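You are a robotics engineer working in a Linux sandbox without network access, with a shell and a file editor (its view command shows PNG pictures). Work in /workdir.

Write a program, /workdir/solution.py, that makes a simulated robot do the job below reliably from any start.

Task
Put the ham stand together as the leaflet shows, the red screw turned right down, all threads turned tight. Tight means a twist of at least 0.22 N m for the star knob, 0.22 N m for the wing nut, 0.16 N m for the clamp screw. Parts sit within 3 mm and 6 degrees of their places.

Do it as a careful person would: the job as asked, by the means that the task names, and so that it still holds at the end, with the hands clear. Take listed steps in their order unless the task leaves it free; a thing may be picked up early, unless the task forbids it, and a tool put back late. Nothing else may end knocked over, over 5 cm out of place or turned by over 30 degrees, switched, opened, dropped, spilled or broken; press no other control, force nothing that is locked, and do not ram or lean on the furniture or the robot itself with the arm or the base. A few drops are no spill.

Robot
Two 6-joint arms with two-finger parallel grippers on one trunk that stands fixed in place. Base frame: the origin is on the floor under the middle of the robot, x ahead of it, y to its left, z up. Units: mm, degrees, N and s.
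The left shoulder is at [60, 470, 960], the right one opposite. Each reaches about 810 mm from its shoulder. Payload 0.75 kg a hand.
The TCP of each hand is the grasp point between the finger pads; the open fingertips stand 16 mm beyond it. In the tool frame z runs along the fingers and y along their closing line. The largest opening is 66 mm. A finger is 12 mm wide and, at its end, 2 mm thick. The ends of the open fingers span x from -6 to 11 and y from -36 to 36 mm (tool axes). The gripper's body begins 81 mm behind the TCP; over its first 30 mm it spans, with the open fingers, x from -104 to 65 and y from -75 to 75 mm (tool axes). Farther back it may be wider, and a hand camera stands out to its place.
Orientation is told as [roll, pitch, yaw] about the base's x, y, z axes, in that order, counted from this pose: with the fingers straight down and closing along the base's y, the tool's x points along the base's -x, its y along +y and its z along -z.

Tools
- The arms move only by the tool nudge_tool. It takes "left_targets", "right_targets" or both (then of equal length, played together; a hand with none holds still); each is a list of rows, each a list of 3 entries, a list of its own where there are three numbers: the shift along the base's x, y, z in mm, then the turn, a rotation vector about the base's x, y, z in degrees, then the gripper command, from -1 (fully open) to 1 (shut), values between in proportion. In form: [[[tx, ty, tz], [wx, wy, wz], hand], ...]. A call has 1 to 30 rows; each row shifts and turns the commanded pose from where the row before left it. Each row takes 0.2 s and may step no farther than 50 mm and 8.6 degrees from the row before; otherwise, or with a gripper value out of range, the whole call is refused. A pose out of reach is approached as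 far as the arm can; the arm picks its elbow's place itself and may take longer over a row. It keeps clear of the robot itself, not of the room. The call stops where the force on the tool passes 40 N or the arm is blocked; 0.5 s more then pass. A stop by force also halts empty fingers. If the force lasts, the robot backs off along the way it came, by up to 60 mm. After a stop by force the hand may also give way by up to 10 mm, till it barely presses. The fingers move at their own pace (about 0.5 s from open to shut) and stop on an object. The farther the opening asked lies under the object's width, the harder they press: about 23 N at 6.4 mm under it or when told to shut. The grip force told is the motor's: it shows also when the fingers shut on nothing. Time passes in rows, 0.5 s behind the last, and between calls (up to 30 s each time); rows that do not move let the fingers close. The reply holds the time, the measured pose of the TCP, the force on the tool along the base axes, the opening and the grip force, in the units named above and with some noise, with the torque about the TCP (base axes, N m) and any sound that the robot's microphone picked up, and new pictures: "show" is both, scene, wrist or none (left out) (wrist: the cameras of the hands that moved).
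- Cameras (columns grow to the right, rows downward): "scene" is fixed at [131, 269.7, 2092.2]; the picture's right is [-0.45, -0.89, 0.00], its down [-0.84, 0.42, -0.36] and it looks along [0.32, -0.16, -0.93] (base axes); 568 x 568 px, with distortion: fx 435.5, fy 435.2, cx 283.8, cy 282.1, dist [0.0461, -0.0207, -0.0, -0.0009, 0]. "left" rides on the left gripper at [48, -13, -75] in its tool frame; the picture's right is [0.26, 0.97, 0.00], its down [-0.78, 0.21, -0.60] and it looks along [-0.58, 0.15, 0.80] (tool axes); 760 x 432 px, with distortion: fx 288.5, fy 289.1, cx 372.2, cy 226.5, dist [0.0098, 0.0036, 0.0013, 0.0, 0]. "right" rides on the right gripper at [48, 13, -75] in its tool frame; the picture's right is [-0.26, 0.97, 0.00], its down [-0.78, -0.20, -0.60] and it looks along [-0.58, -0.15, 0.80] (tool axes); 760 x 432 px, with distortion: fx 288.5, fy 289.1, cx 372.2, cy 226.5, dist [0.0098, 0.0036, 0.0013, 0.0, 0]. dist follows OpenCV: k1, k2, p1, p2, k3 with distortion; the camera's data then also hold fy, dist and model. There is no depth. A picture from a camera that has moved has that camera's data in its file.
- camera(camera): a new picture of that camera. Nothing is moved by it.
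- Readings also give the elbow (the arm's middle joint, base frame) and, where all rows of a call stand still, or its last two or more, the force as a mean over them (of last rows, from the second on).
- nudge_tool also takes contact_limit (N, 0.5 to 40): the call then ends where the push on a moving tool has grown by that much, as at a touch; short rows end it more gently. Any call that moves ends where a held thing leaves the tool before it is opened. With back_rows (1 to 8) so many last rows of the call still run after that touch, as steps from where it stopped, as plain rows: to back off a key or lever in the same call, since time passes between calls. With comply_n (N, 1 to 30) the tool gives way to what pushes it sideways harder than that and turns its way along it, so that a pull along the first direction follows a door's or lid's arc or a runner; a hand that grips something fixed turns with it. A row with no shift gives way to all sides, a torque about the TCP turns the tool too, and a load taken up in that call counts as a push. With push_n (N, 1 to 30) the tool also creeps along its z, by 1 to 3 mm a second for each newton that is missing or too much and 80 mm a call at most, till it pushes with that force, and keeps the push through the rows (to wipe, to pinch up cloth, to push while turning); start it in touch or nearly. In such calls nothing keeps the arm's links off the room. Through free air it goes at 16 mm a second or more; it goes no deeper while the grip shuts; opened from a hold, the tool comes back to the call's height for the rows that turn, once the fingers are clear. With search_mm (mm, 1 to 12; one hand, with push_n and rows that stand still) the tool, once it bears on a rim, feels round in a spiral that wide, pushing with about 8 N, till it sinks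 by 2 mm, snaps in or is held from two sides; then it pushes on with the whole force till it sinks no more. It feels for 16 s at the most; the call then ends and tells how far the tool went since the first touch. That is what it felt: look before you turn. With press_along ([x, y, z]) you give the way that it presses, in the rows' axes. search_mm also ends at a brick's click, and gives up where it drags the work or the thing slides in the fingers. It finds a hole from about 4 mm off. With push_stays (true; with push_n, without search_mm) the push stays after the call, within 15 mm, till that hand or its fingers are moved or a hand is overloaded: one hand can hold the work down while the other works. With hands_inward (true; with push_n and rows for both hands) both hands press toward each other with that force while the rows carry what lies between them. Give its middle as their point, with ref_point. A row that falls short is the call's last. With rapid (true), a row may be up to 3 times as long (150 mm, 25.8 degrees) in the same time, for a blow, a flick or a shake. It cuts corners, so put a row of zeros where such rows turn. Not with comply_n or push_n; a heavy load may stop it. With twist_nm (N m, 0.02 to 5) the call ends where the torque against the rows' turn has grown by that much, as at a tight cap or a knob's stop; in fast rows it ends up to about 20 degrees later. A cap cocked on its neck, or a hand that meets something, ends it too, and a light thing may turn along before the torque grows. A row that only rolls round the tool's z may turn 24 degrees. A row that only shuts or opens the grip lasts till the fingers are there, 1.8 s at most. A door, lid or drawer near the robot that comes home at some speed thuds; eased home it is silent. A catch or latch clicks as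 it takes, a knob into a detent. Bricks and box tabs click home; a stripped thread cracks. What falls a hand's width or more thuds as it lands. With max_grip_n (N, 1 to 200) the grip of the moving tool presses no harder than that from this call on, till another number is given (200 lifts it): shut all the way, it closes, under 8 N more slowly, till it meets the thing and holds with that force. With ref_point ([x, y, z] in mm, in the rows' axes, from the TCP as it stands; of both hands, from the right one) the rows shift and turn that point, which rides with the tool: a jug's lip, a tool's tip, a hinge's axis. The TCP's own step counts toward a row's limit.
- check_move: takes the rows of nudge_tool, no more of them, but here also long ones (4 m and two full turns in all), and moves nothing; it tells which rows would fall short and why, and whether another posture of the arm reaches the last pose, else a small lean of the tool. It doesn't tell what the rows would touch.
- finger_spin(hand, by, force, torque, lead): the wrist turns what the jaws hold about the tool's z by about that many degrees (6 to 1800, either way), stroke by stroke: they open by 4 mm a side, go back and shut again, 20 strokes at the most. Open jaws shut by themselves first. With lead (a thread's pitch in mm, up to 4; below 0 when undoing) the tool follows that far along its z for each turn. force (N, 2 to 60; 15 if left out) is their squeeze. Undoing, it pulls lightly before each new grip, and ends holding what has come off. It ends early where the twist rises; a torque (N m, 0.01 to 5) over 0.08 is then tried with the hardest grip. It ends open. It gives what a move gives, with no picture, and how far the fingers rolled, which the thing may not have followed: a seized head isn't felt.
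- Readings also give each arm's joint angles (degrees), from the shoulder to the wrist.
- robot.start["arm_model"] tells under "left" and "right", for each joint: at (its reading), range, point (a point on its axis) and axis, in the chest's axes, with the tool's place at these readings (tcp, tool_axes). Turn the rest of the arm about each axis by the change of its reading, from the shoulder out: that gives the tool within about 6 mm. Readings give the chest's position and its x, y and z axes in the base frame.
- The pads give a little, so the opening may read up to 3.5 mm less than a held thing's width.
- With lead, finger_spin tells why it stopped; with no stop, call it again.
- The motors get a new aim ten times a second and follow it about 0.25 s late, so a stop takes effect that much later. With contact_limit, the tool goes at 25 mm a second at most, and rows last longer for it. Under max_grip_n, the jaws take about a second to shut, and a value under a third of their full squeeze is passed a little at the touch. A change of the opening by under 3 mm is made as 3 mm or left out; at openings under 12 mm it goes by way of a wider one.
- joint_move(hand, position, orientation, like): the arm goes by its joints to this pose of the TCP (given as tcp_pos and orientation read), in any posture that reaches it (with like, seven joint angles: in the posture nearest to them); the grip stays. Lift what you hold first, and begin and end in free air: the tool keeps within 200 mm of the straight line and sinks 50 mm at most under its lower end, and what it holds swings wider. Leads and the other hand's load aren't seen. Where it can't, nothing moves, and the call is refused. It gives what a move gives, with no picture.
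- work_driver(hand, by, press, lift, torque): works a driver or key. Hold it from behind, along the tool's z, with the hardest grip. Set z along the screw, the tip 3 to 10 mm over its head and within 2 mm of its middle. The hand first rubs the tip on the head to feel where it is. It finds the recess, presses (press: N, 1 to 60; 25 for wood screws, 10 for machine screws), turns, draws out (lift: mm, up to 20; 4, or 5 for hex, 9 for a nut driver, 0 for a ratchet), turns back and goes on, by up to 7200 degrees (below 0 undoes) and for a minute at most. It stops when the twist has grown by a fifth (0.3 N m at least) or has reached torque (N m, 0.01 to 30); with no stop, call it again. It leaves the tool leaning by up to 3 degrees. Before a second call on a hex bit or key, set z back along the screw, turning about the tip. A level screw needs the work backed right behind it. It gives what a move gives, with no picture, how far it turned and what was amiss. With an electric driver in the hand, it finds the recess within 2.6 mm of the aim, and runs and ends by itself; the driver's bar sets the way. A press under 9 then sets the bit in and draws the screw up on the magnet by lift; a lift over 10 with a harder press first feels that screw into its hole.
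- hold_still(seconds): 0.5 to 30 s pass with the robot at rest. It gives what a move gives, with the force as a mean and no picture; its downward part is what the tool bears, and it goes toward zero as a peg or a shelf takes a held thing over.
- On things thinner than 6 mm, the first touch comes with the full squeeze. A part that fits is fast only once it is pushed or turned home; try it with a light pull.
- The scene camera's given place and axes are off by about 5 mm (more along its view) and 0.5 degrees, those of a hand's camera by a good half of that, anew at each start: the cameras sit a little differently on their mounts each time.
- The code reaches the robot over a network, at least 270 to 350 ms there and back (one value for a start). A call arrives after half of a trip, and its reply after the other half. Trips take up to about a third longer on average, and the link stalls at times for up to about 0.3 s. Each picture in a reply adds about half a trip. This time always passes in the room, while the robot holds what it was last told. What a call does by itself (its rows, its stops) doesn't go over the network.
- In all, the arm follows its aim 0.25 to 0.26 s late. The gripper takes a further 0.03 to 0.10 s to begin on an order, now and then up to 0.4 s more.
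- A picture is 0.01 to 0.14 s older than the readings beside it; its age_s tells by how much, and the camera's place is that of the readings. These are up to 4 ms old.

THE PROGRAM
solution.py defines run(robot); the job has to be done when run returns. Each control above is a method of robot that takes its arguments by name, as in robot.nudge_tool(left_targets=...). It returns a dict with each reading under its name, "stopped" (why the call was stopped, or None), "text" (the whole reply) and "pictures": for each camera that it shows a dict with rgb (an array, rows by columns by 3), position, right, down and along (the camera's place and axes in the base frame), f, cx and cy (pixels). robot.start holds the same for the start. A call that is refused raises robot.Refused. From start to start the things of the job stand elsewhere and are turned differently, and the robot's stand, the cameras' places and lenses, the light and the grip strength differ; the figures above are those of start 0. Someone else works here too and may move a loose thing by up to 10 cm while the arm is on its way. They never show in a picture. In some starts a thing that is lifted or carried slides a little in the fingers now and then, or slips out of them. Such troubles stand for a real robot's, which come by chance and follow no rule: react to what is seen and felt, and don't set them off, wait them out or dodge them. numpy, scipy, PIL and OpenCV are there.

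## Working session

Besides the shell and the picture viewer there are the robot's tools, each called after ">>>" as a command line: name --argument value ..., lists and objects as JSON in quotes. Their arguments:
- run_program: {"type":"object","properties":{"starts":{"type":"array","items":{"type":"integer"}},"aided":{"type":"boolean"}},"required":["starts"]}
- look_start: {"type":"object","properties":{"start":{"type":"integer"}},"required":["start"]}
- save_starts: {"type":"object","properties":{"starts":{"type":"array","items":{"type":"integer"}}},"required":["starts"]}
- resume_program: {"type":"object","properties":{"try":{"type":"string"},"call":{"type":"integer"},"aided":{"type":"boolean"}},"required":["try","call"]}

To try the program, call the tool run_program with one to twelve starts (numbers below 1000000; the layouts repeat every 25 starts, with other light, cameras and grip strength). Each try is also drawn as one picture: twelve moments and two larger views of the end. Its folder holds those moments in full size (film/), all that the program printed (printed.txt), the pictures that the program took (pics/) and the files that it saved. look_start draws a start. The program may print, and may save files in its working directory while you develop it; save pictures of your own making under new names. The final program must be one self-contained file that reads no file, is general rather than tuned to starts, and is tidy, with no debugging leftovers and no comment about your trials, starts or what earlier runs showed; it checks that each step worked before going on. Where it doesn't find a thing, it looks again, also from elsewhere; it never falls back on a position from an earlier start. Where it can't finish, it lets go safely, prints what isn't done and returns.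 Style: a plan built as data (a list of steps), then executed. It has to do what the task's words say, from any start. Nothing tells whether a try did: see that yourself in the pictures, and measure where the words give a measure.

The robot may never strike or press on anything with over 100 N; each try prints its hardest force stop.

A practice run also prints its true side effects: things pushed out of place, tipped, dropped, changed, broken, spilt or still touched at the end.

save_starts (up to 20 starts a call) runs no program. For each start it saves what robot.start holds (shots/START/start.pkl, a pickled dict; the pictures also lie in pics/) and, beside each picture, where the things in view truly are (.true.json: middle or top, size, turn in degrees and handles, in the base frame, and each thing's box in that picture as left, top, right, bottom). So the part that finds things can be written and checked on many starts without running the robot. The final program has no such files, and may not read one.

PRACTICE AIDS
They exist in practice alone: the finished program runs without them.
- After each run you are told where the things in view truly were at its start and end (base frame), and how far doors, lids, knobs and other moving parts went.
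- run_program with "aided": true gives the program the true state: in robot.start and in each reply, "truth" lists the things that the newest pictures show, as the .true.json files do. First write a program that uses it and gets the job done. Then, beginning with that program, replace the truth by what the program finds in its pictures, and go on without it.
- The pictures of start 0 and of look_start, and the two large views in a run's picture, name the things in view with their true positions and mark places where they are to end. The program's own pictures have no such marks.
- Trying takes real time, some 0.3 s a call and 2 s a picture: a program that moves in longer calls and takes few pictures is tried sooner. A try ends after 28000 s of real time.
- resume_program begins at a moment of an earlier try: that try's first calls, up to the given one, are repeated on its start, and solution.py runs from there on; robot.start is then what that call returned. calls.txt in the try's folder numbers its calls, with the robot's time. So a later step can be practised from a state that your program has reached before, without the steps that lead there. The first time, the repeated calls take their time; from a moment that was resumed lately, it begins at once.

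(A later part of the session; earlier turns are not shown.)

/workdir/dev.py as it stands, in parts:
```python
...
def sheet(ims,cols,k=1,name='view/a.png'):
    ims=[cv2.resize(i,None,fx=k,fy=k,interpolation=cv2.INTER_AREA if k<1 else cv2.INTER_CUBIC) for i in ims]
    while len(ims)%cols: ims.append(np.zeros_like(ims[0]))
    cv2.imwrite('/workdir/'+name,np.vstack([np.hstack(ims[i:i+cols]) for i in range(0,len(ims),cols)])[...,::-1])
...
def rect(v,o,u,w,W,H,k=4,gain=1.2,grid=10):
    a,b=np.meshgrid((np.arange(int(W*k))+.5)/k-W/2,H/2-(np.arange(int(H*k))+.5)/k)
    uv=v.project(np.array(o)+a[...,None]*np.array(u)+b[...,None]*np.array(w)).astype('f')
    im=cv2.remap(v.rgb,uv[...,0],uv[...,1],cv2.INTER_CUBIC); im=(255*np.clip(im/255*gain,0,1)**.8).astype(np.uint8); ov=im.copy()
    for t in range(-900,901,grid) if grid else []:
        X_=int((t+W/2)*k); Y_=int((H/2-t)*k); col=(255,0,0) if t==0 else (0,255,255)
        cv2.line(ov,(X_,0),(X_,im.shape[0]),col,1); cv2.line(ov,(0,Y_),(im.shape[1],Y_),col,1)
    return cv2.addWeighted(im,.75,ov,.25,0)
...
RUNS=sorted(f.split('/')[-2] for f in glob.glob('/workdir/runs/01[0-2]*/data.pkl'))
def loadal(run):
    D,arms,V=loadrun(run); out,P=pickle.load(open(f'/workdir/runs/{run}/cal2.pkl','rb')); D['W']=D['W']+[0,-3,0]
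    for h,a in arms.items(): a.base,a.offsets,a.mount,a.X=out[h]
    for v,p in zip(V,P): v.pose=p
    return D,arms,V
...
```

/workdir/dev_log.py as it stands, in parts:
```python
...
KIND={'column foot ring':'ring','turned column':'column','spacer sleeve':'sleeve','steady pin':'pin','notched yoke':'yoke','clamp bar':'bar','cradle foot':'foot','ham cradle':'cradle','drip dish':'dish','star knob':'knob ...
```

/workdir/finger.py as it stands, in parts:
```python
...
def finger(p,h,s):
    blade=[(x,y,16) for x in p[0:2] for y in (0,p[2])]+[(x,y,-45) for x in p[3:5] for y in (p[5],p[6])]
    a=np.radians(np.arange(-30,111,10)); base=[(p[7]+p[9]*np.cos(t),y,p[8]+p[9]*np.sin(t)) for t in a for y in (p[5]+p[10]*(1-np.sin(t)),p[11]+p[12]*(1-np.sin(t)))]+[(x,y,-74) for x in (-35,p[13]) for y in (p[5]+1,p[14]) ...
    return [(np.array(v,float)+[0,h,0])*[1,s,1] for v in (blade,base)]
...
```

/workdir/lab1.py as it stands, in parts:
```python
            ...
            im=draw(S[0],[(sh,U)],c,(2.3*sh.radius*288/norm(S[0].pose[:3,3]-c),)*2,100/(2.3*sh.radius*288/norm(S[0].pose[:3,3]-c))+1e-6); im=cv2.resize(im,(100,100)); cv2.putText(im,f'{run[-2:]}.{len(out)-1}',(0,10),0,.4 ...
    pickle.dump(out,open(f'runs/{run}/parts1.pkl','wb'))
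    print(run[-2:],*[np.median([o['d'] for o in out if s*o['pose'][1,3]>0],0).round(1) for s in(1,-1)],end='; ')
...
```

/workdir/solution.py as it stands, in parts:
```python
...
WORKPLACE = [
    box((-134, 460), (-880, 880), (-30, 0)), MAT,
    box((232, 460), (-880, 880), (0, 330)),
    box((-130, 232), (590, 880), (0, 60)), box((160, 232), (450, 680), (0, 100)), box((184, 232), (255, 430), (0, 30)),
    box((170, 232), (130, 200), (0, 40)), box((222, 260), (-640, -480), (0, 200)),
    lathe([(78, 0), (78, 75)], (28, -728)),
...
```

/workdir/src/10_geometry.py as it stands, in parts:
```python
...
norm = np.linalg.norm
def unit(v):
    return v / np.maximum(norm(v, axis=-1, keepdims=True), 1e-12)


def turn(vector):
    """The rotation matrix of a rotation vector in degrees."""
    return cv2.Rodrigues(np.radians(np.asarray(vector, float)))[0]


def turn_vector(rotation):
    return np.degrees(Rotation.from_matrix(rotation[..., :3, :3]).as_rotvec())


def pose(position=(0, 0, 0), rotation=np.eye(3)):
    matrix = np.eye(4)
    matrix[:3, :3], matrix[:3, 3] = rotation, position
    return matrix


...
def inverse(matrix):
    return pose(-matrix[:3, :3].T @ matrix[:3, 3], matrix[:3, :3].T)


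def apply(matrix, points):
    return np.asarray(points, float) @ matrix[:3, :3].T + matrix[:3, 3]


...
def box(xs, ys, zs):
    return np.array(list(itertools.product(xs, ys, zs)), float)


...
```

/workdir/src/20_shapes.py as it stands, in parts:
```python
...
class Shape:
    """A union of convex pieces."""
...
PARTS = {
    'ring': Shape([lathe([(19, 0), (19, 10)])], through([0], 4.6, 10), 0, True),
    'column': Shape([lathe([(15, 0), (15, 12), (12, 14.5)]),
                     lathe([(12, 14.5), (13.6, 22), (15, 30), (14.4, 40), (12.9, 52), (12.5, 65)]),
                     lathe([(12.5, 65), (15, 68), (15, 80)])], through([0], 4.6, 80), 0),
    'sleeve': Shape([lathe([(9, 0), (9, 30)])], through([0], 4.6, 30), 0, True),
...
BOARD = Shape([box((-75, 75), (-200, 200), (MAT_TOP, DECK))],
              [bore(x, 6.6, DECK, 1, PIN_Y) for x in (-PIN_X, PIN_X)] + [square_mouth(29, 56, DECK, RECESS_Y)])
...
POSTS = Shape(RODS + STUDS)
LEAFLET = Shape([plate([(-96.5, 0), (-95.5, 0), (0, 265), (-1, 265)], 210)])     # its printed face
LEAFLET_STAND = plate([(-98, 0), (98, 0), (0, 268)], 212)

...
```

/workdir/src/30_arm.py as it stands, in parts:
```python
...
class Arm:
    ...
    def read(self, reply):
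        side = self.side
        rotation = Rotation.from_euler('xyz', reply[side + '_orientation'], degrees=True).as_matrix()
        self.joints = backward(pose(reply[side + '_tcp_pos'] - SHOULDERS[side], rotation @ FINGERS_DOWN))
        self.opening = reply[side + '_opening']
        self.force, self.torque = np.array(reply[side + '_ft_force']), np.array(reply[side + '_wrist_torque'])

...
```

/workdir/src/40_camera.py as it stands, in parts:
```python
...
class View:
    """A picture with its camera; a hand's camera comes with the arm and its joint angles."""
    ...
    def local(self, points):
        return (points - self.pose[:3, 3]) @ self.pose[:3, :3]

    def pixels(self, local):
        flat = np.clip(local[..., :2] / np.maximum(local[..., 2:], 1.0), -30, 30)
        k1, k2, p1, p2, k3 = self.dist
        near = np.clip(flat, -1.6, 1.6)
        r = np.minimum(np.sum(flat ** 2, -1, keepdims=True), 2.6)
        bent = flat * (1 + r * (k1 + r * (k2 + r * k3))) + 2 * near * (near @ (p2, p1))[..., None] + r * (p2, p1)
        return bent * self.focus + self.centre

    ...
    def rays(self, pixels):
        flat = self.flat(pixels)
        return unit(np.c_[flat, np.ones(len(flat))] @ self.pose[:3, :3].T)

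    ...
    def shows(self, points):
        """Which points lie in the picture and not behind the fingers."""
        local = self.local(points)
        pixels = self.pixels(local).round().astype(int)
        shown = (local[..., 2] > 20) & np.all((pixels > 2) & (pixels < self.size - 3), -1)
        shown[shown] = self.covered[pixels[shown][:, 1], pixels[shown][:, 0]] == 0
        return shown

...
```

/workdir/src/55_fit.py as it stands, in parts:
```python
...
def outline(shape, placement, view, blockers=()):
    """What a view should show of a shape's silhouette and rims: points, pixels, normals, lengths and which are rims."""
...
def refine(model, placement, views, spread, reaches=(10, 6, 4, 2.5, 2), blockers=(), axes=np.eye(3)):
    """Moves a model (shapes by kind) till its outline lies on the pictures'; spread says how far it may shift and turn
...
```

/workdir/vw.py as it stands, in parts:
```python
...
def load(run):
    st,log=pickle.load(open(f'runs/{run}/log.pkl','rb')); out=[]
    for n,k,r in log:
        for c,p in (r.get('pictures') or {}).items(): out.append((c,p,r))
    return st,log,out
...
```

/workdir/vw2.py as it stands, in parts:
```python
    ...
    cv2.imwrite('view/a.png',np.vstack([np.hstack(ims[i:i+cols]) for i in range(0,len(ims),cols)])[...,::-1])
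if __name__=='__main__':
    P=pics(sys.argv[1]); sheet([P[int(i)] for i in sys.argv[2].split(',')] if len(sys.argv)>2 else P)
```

View /workdir/view/a.png

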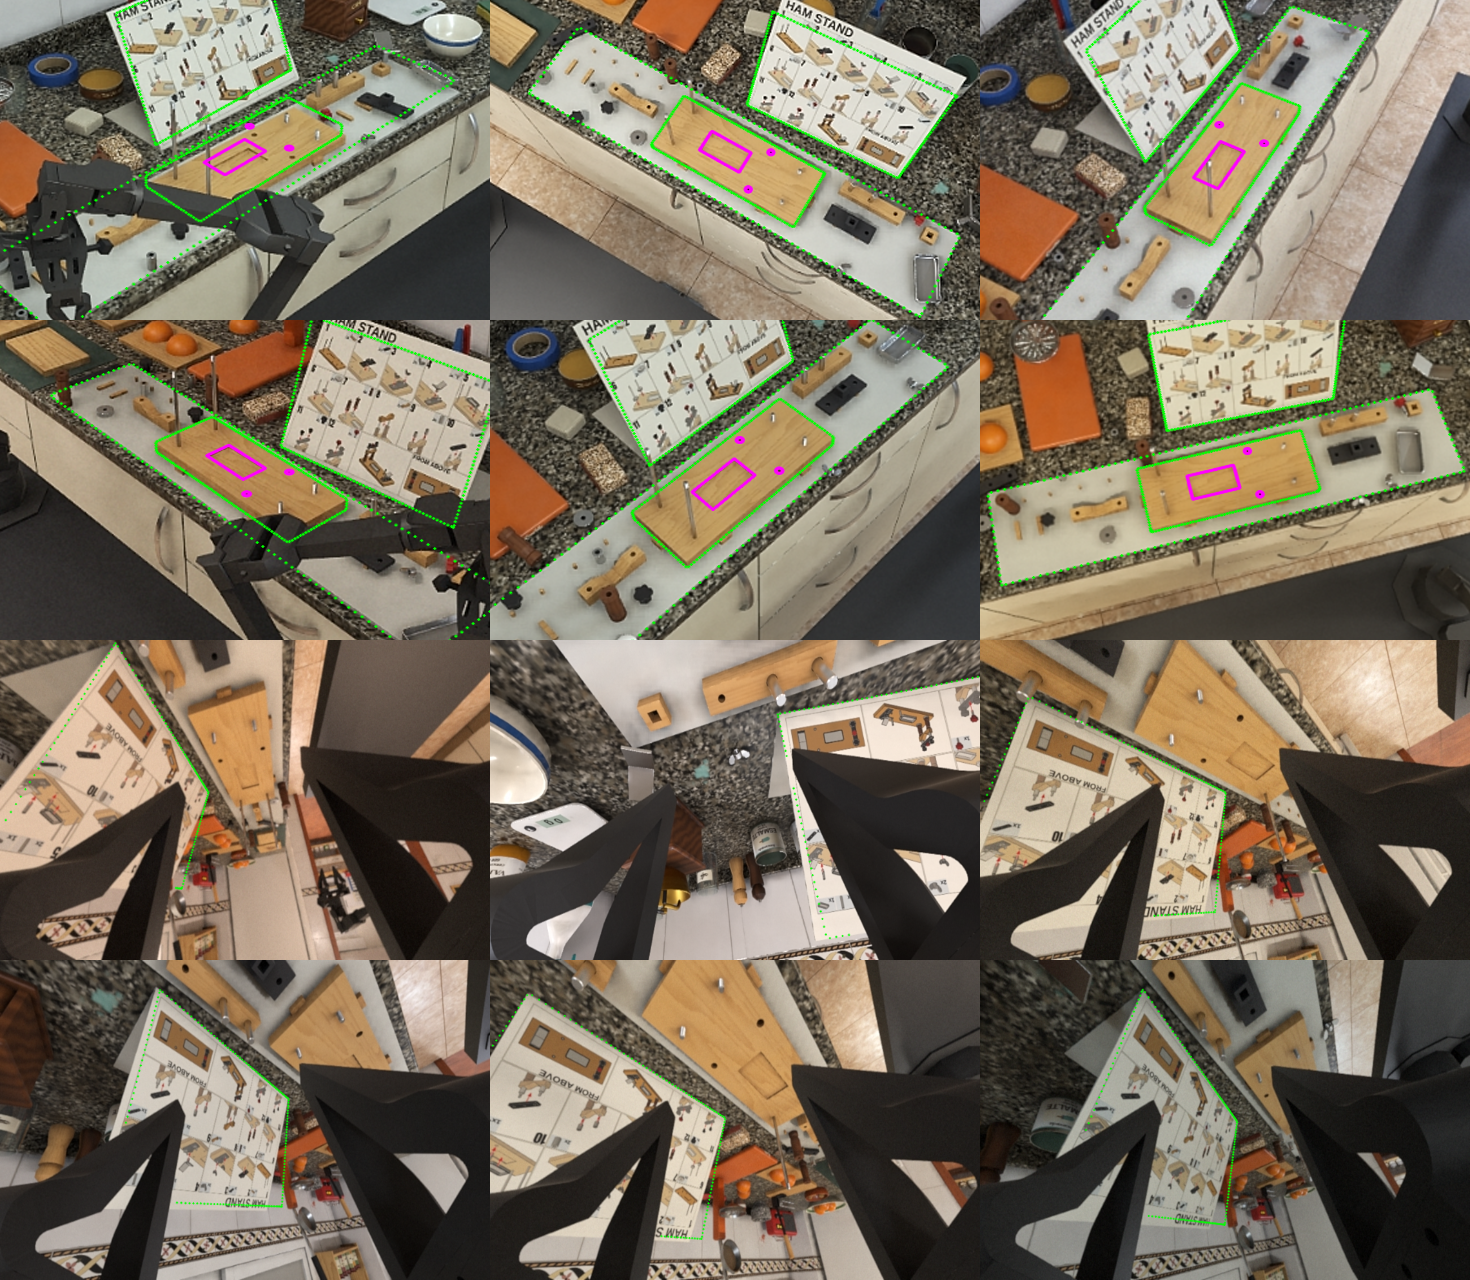

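```bash
cd /workdir; cat > t.py <<'E'
from dev import *
seen=set()
for f in glob.glob('shots/*/pics/*.true.json'):
    for t in json.load(open(f))['things']:
        if 'leaf' in t['name'] or 'card' in t['name']: seen.add((f.split('/')[1],str(t['centre']),str(t['size']),t['yaw']))
print(seen)
for run in RUNS:
    D=pickle.load(open(f'runs/{run}/data.pkl','rb'))
    for t in D['things']:
        if t['name'] not in KIND and t['name'] not in('bowl','orange half','small drawer front','ham stand base'): print(run[-2:],t['name'],np.array(t['centre'])-D['W']+[0,3,0],t.get('size'),t.get('yaw'))
View.border=grad_border
ims=[]
for run in RUNS[6:12]:
    D,arms,V=loadal(run); T=pickle.load(open(f'runs/{run}/leaf.pkl','rb'))[0]; T=pose(T[:3,3]*(1,1,0),turn([0,0,turn_vector(T)[2]]))
    S=[v for v in V if v.arm and v.shot['kind']=='survey']; S.sort(key=lambda v:-outline(LEAFLET,T,v)[3].sum())
    w=T[:3,:3]@unit(np.array([96.5,0,265])); ims+=[rect(v,apply(T,[-96.5,0,0])+w*150,-T[:3,1],w,520,380,.7,1,50) for v in S[:2]]
sheet(ims,4)
E
rm -f view/*.png; python t.py | cut -c1-600
```

```text
set()
28 cork sanding block [207. 170.  16.] [100.0, 58.0, 32.0] -10.0
28 coffee mill crank [ 237. -602.  203.] None None
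28 white work board [ 0.  0. 17.] [1100.0, 220.0, 34.0] -90.0
28 top linen drawer [  82. -240. -116.] None None
30 coffee mill crank [ 237. -602.  203.] None None
30 top linen drawer [  82. -240. -116.] None None
30 white work board [ 0.  0. 17.] [1100.0, 220.0, 34.0] -90.0
37 cork sanding block [207. 170.  16.] [100.0, 58.0, 32.0] -10.0
37 coffee mill crank [ 237. -602.  203.] None None
37 top linen drawer [  82. -240. -116.] None None
37 ham stand leaflet [ 258. -156.  133.] [420.0, 193.0, 265.0] -83.0
37 white work board [ 0.  0. 17.] [1100.0, 220.0, 34.0] -90.0
39 cork sanding block [207. 170.  16.] [100.0, 58.0, 32.0] -10.0
39 coffee mill crank [ 237. -602.  203.] None None
39 top linen drawer [  82. -239. -116.] None None
39 white work board [ 0.  0. 17.] [1100.0, 220.0, 34.0] -90.0
45 coffee mill crank [ 237. -602.  203.] None None
45 top linen drawer [  82. -240. -116.] None None
45 ham stand leaflet [ 247. -107.  133.] [420.0, 193.0, 265.0] -95.0
45 white work board [ 0.  0. 17.] [1100.0, 220.0, 34.0] -90.0
```

View /workdir/view/a.png

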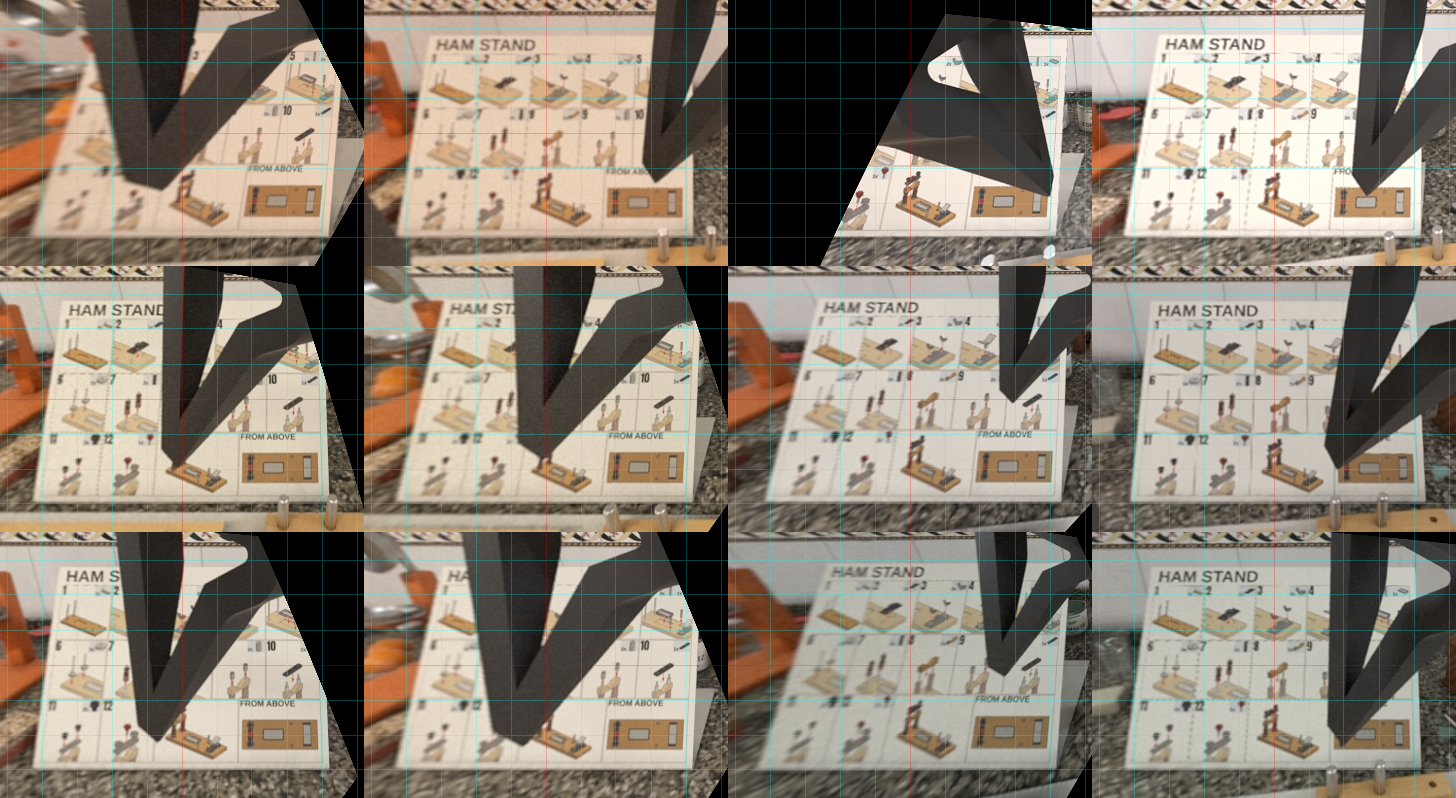

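```bash
cd /workdir; python - <<'E'
p='/workdir/src/20_shapes.py'; s=open(p).read()
s=s.replace("(0, 265), (-1, 265)]","(38.5, 265), (37.5, 265)]").replace("(98, 0), (0, 268)]","(98, 0), (37, 268)]")
open(p,'w').write(s)
E
cat > lab2.py <<'E'
from dev import *
View.border=grad_border
ims=[]
for run in RUNS:
    D,arms,V=loadal(run); T=pickle.load(open(f'runs/{run}/leaf.pkl','rb'))[0]; T=pose(T[:3,3]*(1,1,0),turn([0,0,turn_vector(T)[2]]))
    S=[v for v in V if v.arm and v.shot['kind']=='survey' and v.shows(np.array([[160,60,10.],[160,-330,10],[250,60,260],[250,-330,260]])).sum()>=1]
    T=refine({'leaflet':LEAFLET},T,S,[15,30,.01,.01,.01,6],(12,8,5,3,2))[0]
    T2,q2,_=refine({'leaflet':LEAFLET},T,S,[3,3,3,.01,3,1],(8,5,3,2))
    print(run[-2:],T[:2,3].round(0),turn_vector(T)[2].round(1),turn_vector(T2)[1].round(1),round(q2,2),end='; ')
    pickle.dump(T2,open(f'runs/{run}/leaf2.pkl','wb'))
E
python lab2.py
cat > label.py <<'E'
from dev import *
KINDS=['']+list(PARTS)+['board','post','leaflet']
FENCE=Shape(FITTINGS[-3:]); BLOCK=[(Shape([p]),np.eye(4)) for p in WORKPLACE+FITTINGS[:-3]]; VAGUE=[(Shape([p]),np.eye(4)) for p in CLUTTER[2:]]
def cast(v,R,sh,T):
    """depth image of a shape, in its bounding window"""
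    d=np.full(R.shape[:2],np.inf,'f'); back=inverse(T); eye=apply(back,v.pose[:3,3])
    for piece,pl in zip(sh.pieces,sh.planes):
        loc=v.local(apply(T,piece))
        if loc[:,2].max()<5: continue
        x0,y0,x1,y1=0,0,*v.size
        if loc[:,2].min()>5: u=v.pixels(loc); m=3+np.ptp(u,axis=0).max()*.02; x0,y0=np.clip(u.min(0)-m,0,v.size).astype(int); x1,y1=np.clip(u.max(0)+m,0,v.size).astype(int)
        if x1<=x0 or y1<=y0: continue
        r=(R[y0:y1,x0:x1].reshape(-1,3)@back[:3,:3].T.astype('f')).T; en=np.zeros(r.shape[1],'f'); lv=np.full(r.shape[1],np.inf,'f')
        for p in pl.astype('f'):
            s=p[:3]@r; h=np.float32(p[:3]@eye+p[3])
            with np.errstate(all='ignore'): t=-h/s
            if h>0: en=np.maximum(en,np.where(s<0,t,np.inf))
            else: lv=np.minimum(lv,np.where(s>0,t,np.inf))
        np.minimum(d[y0:y1,x0:x1],np.where(en<lv,en,np.inf).reshape(y1-y0,x1-x0),out=d[y0:y1,x0:x1])
    return d
def render(v,things,unsure=(),lost=None):
    """label image: class | 16*hole ; 64 = ignore ; 128 = finger.  things: (kind, shape, pose)"""
    gy,gx=np.mgrid[:v.size[1],:v.size[0]]; R=v.rays(np.c_[gx.ravel(),gy.ravel()]).reshape(gx.shape+(3,)).astype('f')
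    depth=np.full(gx.shape,np.inf,'f'); L=np.zeros(gx.shape,np.uint8); eye=v.pose[:3,3]
    for sh,T in BLOCK: depth=np.minimum(depth,cast(v,R,sh,T)+1.5)
    for k,sh,T in list(things)+[('board',BOARD,np.eye(4)),('board',FENCE,np.eye(4)),('post',POSTS,np.eye(4))]:
        d=cast(v,R,sh,T); m=d<depth
        if not m.any(): continue
        depth[m]=d[m]; L[m]=KINDS.index(k); back=inverse(T); e=apply(back,eye)
        if sh.mouths:
            ii=np.nonzero(m); X=e+(R[ii]@back[:3,:3].T)*d[ii][:,None]
            for rim,f in sh.mouths:
                if (e-rim.mean(0))@f<=0: continue
                c=np.nonzero((abs(X[:,2]-rim[0,2])<.05)&(X[:,:2]>rim.min(0)[:2]).all(1)&(X[:,:2]<rim.max(0)[:2]).all(1))[0]
                if len(rim)>4: c=c[norm(X[c,:2]-rim.mean(0)[:2],axis=1)<np.ptp(rim[:,0])/2]
                L[ii[0][c],ii[1][c]]|=16
    for sh,T in VAGUE: L[(cast(v,R,sh,T)<depth-12)&(L>0)&(L!=15)]|=64
    for sh,T in unsure: L[(cast(v,R,sh,T)<depth+1)&(L!=15)]|=64
    if lost is not None:
        G=eye+R*((15-eye[2])/np.minimum(R[...,2:],-1e-6)); L[(L==0)&(G[...,:2]>lost[0]).all(-1)&(G[...,:2]<lost[1]).all(-1)]|=64
    L[v.covered>0]=128
    return L
COL=np.array([(0,0,0),(0,255,255),(255,128,0),(128,255,128),(255,255,0),(0,128,255),(255,0,255),(255,0,0),(0,255,0),(255,255,255),(128,0,255),(0,128,128),(255,128,128),(128,96,0),(128,200,255),(90,90,60)],np.uint8)
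def show(rgb,L):
    c=COL[L&15].copy(); c[(L&16)>0]//=3; c[(L&64)>0]=(70,0,0); c[L==128]=(0,0,90); return cv2.addWeighted(rgb,.5,c,.6,0)
def save(name,v,L):
    os.makedirs('/workdir/data',exist_ok=True); cv2.imwrite(f'/workdir/data/{name}.jpg',v.rgb,[cv2.IMWRITE_JPEG_QUALITY,96]); cv2.imwrite(f'/workdir/data/{name}.png',L)
if __name__=='__main__':
    ims=[]
    for run in RUNS[int(sys.argv[1])::2]:
        D,arms,V=loadal(run); P=pickle.load(open(f'runs/{run}/parts1.pkl','rb')); TL=pickle.load(open(f'runs/{run}/leaf2.pkl','rb'))
        n={k:sum(p['kind']==k for p in P) for k in PARTS}; moved={'36':'knob','38':'yoke'}.get(run[-2:])
        th=[(p['kind'],PARTS[p['kind']],p['pose']) for p in P]+[('leaflet',LEAFLET,TL)]
        un=[(Shape([LEAFLET_STAND]),TL)]+[(Shape([box(*zip(sh.low-3,sh.high+3))]),T) for k,sh,T in th if k==moved]
        for i,v in enumerate(V):
            if not v.arm: continue
            L=render(v,th,un,((-150,-660),(280,-50)) if n['screw']<1 or n['nut']<2 else None); save(f'{run}_{i:03d}',v,L)
            if i%9==5 and len(ims)<12: ims.append(show(v.rgb,L))
    if sys.argv[1]=='0': sheet(ims,3,.66)
E
rm -f view/*.png; export OPENBLAS_NUM_THREADS=1; time (python label.py 0 & python label.py 1; wait); du -sh data
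```

```text
26 [ 278. -119.] 1.2 3.0 0.84; 38 [ 255. -147.] 2.6 3.0 0.82; 25 [ 250. -127.] -0.6 3.0 0.83; 27 [ 261. -145.] 7.2 2.8 0.8; 28 [ 252. -117.] -0.6 2.9 0.8; 29 [ 254. -105.] -2.4 2.7 0.8; 30 [ 239. -106.] -2.7 3.0 0.82; 31 [ 262. -118.] -8.7 2.7 0.82; 32 [ 230. -129.] -0.2 3.4 0.79; 33 [ 247. -209.] -5.3 2.9 0.84; 34 [ 277. -110.] 2.6 3.0 0.81; 35 [ 253. -202.] -8.4 2.8 0.8; 36 [ 260. -193.] -3.2 2.6 0.81; 37 [ 261. -156.] 7.1 2.5 0.79; 39 [ 287. -114.] 0.3 3.0 0.87; 40 [ 236. -157.] 1.8 2.8 0.83; 41 [ 251. -198.] -6.5 2.9 0.83; 42 [ 277. -125.] -4.2 2.9 0.85; 43 [ 251. -173.] -5.1 2.9 0.84; 44 [ 267. -142.] -6.8 2.7 0.84; 45 [ 249. -108.] -4.7 3.0 0.82; 46 [ 284. -139.] 1.5 3.0 0.79; 47 [ 276. -148.] -2.6 2.9 0.85; 48 [ 277. -146.] 3.6 2.9 0.8; 49 [ 256. -195.] -0.3 2.9 0.84; 144M	data
real	1m28.217s
user	2m44.570s
sys	0m1.469s
```

View /workdir/view/a.png

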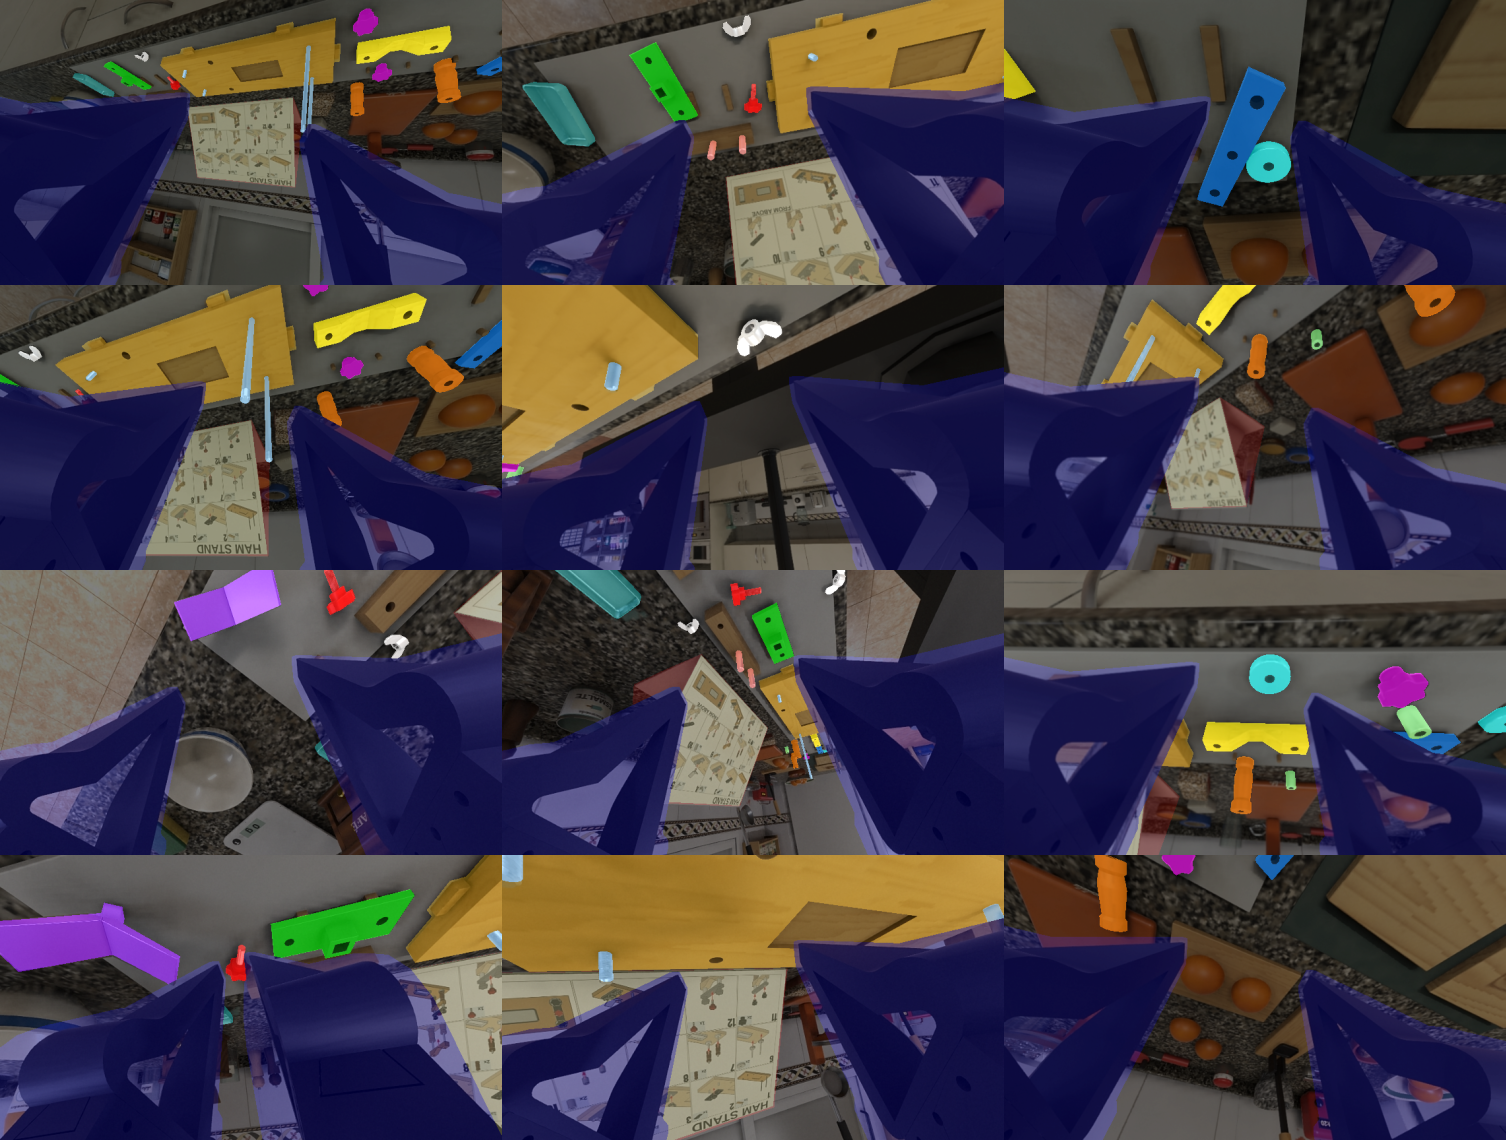

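```bash
cd /workdir; python - <<'E'
p='/workdir/src/20_shapes.py'; s=open(p).read()
s=s.replace("(38.5, 265), (37.5, 265)]","(53, 260), (52, 260)]").replace("(98, 0), (37, 268)]","(98, 0), (52, 266)]")
open(p,'w').write(s)
E
cat > train.py <<'E'
# usage: train.py OUT STEPS LR [INIT] ; data/*.jpg (RGB order) + *.png labels
import os,sys; os.environ['OPENBLAS_NUM_THREADS']='1'
import numpy as np,cv2,glob,pickle,time
from scipy.linalg.blas import sgemm
cv2.setNumThreads(1); F=np.float32
CH=(20,28,32,40,40)
def init(rng):
    P=[]
    def add(i,o,g=1): P.append(np.vstack([rng.normal(0,g*(2/i)**.5,(i,o)),np.zeros((1,o))]).astype(F))
    add(9*16,CH[0])
    for a,b in zip(CH,CH[1:]): add(4*a,b,.8); add(9*b,b,.5)
    add(9*CH[-1],CH[-1],.5)
    for a,b in zip(CH[:0:-1],CH[-2::-1]): add(a,b,.4); add(9*b,b,.5)
    add(CH[0],17,.2); P[-1][-1,0]=3; P[-1][-1,16]=-3
    return P
def s2d(x): h,w,c=x.shape; return x.reshape(h//2,2,w//2,2*c).transpose(0,2,1,3).reshape(h//2,w//2,4*c)
def d2s(x): h,w,c=x.shape; return x.reshape(h,w,2,c//2).transpose(0,2,1,3).reshape(2*h,2*w,c//4)
def padded(x):
    h,w,c=x.shape; p=np.zeros((h+3,w+2,c),F); p[1:h+1,1:w+1]=x; return p.reshape(-1,c)
def corr(p,Ws,h,w,bias):
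    n=h*(w+2); y=np.empty((n,Ws[0].shape[1]),F); y[:]=bias
    for a in range(0,n,1500):
        b=min(n,a+1500)
        for k in range(9): o=k//3*(w+2)+k%3; sgemm(1.,Ws[k].T,p[a+o:b+o].T,1.,y[a:b].T,overwrite_c=1)
    return y.reshape(h,w+2,-1)[:,:w]
def conv(x,W):
    h,w,c=x.shape; p=padded(x); Ws=W[:-1].reshape(9,c,-1); y=np.maximum(corr(p,Ws,h,w,W[-1]),0)
    def back(g,G,need=True):
        g=g*(y>0); q=padded(g); n=h*(w+2); gq=q[w+3:w+3+n]; Gs=G[:-1].reshape(9,c,-1)
        for a in range(0,n,1000):
            b=min(n,a+1000)
            for k in range(9): o=k//3*(w+2)+k%3; Gs[k]+=p[a+o:b+o].T@gq[a:b]
        G[-1]+=np.ones(n,F)@gq
        if need: return corr(q,np.ascontiguousarray(Ws[::-1].transpose(0,2,1)),h,w,0)
    return y,back
def lin(x,W,relu=False):
    h,w,c=x.shape; f=x.reshape(-1,c); y=f@W[:-1]+W[-1]
    if relu: np.maximum(y,0,out=y)
    def back(g,G):
        g=g.reshape(h*w,-1)
        if relu: g=g*(y>0)
        G[:-1]+=f.T@g; G[-1]+=np.ones(len(g),F)@g; return (g@W[:-1].T).reshape(h,w,c)
    return y.reshape(h,w,-1),back
def net(x,P):
    B=[]; it=iter(P)
    def do(f,x,*a): y,b=f(x,next(it),*a); B.append(b); return y
    x=do(conv,s2d(x)); S=[]
    for _ in CH[1:]: S.append(x); x=do(lin,s2d(x),True); x=x+do(conv,x)
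    x=x+do(conv,x)
    for s in S[::-1]: u=do(lin,x); x=s+u.repeat(2,0).repeat(2,1); x=x+do(conv,x)
    y=do(lin,x)
    def back(g,G):
        Z=list(zip(B,G))
        def un(g,*a): b,Gi=Z.pop(); return b(g,Gi,*a)
        g=un(g); K=[]
        for _ in S: g=g+un(g); K.append(g); g=un(g[::2,::2]+g[1::2,::2]+g[::2,1::2]+g[1::2,1::2])
        g=g+un(g)
        for _ in S: g=g+un(g); g=d2s(un(g))+K.pop()
        un(g,False)
    return y,back
def prep(rgb,mask): return np.dstack([(rgb.astype(F)/64-1.5)*(mask==0)[...,None],mask.astype(F)])
class Data:
    def __init__(s,files,rng):
        s.rng=rng; s.I=[np.fromfile(f,np.uint8) for f in files]; s.L=[np.fromfile(f[:-3]+'png',np.uint8) for f in files]; s.spots=[[] for _ in range(17)]; s.sprites=[[] for _ in range(13)]
        for i,f in enumerate(files):
            L=cv2.imdecode(s.L[i],0); C=np.where(L<64,L&15,99); im=None; boost=1 if '_start' in f and f.split('/')[-1][:3]<='012' else 2
            for k in range(17):
                y,x=np.nonzero(C[::2,::2]==k if k<16 else (L[::2,::2]&(16+64+128))==16)
                if len(y)<6: continue
                for j in rng.integers(len(y),size=boost*int(np.clip(len(y)**.5/6,1,8))): s.spots[k].append((i,2*x[j],2*y[j]))
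                if 0<k<13 and len(y)>150:
                    n,cc,st,_=cv2.connectedComponentsWithStats((C==k).astype(np.uint8))
                    for c in range(1,n):
                        x0,y0,w,h,ar=st[c]
                        if ar<600 or x0<4 or y0<4 or x0+w>756 or y0+h>428: continue
                        win=np.s_[y0-3:y0+h+3,x0-3:x0+w+3]; m=(cc[win]==c).astype(np.uint8); ring=cv2.dilate(m,np.ones((3,3)))>m
                        if np.mean((C[win][ring]!=0)&(C[win][ring]<13)|(C[win][ring]==99))>.12: continue
                        if im is None: im=cv2.imdecode(s.I[i],1)
                        s.sprites[k].append((im[win].copy(),L[win]*m))
        print('spots',[len(a) for a in s.spots],'sprites',[len(a) for a in s.sprites],flush=True)
        p=np.ones(17); p[0]=5; p[9]=2.5; p[14]=2; p[15]=.5; p[16]=1.5; s.p=p/p.sum()
    def sample(s,N=256):
        r=s.rng; k=r.choice(17,p=s.p); i,x,y=s.spots[k][r.integers(len(s.spots[k]))]; im=cv2.imdecode(s.I[i],1); L=cv2.imdecode(s.L[i],0)
        def aff(x,y,sc,to,an):
            M=cv2.getRotationMatrix2D((float(x),float(y)),an,sc); M[:,2]+=to-np.array([x,y])
            if r.random()<.5: M[0]*=-1; M[0,2]+=2*to[0]
            return M
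        sc=np.exp(r.normal(.05,.2)) if r.random()<.85 else r.uniform(1.3,2.5); M=aff(x,y,sc,r.uniform(40,N-40,2),r.uniform(0,360) if r.random()<.6 else r.normal(0,10))
        im=cv2.warpAffine(im,M,(N,N),flags=cv2.INTER_CUBIC,borderMode=cv2.BORDER_REPLICATE).astype(F); L=cv2.warpAffine(L,M,(N,N),flags=cv2.INTER_NEAREST,borderValue=128)
        g0=im[L<128].mean()/110 if (L<128).any() else 1
        for _ in range(r.choice([0,0,0,1,1,2,3])):
            k=r.integers(1,13); a,b=s.sprites[k][r.integers(len(s.sprites[k]))]; sc=np.exp(r.uniform(-.3,1.0)); sc=min(sc,300/max(b.shape)); M=aff(b.shape[1]/2,b.shape[0]/2,sc,r.uniform(20,N-20,2),r.uniform(0,360))
            a=cv2.warpAffine(a,M,(N,N),flags=cv2.INTER_CUBIC,borderMode=cv2.BORDER_REPLICATE).astype(F)*F(g0**.5*r.uniform(.75,1.2)); al=cv2.warpAffine((b>0).astype(F),M,(N,N))
            if sc>1.2: al=np.clip((cv2.GaussianBlur(al,(0,0),.45*sc)-.5)*sc*1.2+.5,0,1)
            b=k+16*(cv2.warpAffine(((b&16)>0).astype(F),M,(N,N))>.5); m=(al>.5)&(L<128); L[m]=b[m]; im+=(a-im)*cv2.GaussianBlur(al,(0,0),.6)[...,None]
        if r.random()<.25:
            for _ in range(r.integers(1,3)): c=r.uniform(30,N-30,2); an=r.uniform(0,7); cv2.fillConvexPoly(L,np.array([c]+[c+400*np.array([np.cos(an+d),np.sin(an+d)]) for d in(0,r.uniform(.4,1.2))]).astype(np.int32),128)
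        gain=cv2.resize(np.exp(r.normal(0,.08,(3,3))).astype(F),(N,N),interpolation=cv2.INTER_CUBIC)[...,None]*np.exp(r.normal(0,.045,3)+r.normal(0,.17)).astype(F)
        im=cv2.pow(np.maximum(im,0)/128,float(np.exp(r.normal(0,.1))))*128*gain
        if r.random()<.3: im=cv2.GaussianBlur(im,(0,0),r.uniform(.4,1.1))
        if r.random()<.5: im+=r.standard_normal((N,N,1),F)*F(r.uniform(0,5))
        return np.clip(im,0,255),L
def lossgrad(y,L):
    h,w,_=y.shape; Q=s2d(L[...,None]).reshape(-1,4); y=y.reshape(-1,17); n=len(y); ok=(Q<64).all(1); C=Q&15; T=np.zeros((n,17),F); ar=np.arange(n)
    for j in range(4): T[ar,C[:,j]]+=.25
    T[:,16]=((Q&16)>0).mean(1); small=((C>0)&(C!=13)&(C!=15)).any(1); lab=(L&31)[::2,::2]*((L&15)!=15)[::2,::2]
    edge=cv2.morphologyEx(lab,cv2.MORPH_GRADIENT,np.ones((3,3),np.uint8)).ravel()>0
    wt=(ok*(1+1.5*small+2.5*edge)).astype(F)/n; z=np.ascontiguousarray(y[:,:16].T); z-=z.max(0); e=np.exp(z); S=e.sum(0); g=np.empty((n,17),F); g[:,:16]=(e/S).T
    g[:,16]=p=1/(1+np.exp(-np.clip(y[:,16],-30,30))); l=wt@(np.log(S)-np.einsum('ij,ji->i',T[:,:16],z)); l2=-wt@np.log(np.maximum(1-abs(p-T[:,16]),1e-6))
    g-=T; g*=wt[:,None]; g[:,16]*=1.5; return np.array([l,l2]),g.reshape(h,w,17)
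def ortho(M):
    X=M.T if M.shape[0]>M.shape[1] else M; X=X/(np.linalg.norm(X)+1e-9)
    for _ in range(5): A=X@X.T; X=3.4445*X+(-4.775*A+2.0315*A@A)@X
    return X.T if M.shape[0]>M.shape[1] else X
def quant(W,step):
    s=max(step*W[:-1].std(),1e-6) if W.size>3000 else step/3*W[:-1].std(); return (np.clip(np.round(W/s),-127,127)*s).astype(F),s
if __name__=='__main__':
    out,steps,lr0=sys.argv[1],int(sys.argv[2]),float(sys.argv[3]); rng=np.random.default_rng(int(time.time())); P=pickle.load(open(sys.argv[4],'rb')) if len(sys.argv)>4 else init(rng)
    files=sorted(glob.glob('/workdir/data/*.jpg')); hold=os.environ.get('HOLD','start27,start40').split(','); D=Data([f for f in files if not any(h in f for h in hold)],rng); QS=float(os.environ.get('Q',0))
    M=[0*p for p in P]; V=[0*p for p in P]; acc=np.zeros(2); t0=time.time(); NB=6; gn=1
    for t in range(1,steps+1):
        G=[0*p for p in P]; U=[quant(p,QS)[0] for p in P] if QS else P
        for _ in range(NB):
            im,L=D.sample(); y,back=net(prep(im,L>=128),U); l,g=lossgrad(y,L); back(g,G); acc+=l/NB
        lr=lr0*min(1,t/100)*min(1,1.6*(1-t/steps)+.01); n=sum((g**2).sum() for g in G)**.5; gn=.98*gn+.02*min(n,3*gn) if t>1 else n; c=min(1,2*gn/n)
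        for i,(p,g,m,v) in enumerate(zip(P,G,M,V)):
            g*=c; m*=.92; m+=.08*g; v*=.99; v+=.01*g*g; u=m/(np.sqrt(v/(1-.99**t))+1e-9)
            if i<len(P)-1: u[:-1]=ortho(.92*m[:-1]+.08*g[:-1])*(.25*max(p.shape)**.5)
            p[:-1]*=1-lr*.05; p-=F(lr)*u
        if t%250==0 or t==20: print(t,(acc/(250 if t>20 else 20)).round(4),int(time.time()-t0),flush=True); acc[:]=0; pickle.dump(P,open(out,'wb'))
    pickle.dump(P,open(out,'wb'))
E
(nohup python train.py net1.pkl 24000 0.004 > train1.log 2>&1 &); sleep 120; cat train1.log
```

```text
spots [9279, 1267, 2233, 1053, 1811, 1612, 1293, 558, 2174, 865, 1486, 1697, 1080, 5210, 1504, 5387, 2522] sprites [0, 238, 328, 220, 150, 106, 284, 118, 84, 127, 74, 61, 131]
20 [2.0164 0.1221] 3
250 [1.359  0.0776] 42
500 [1.2409 0.0564] 86
```

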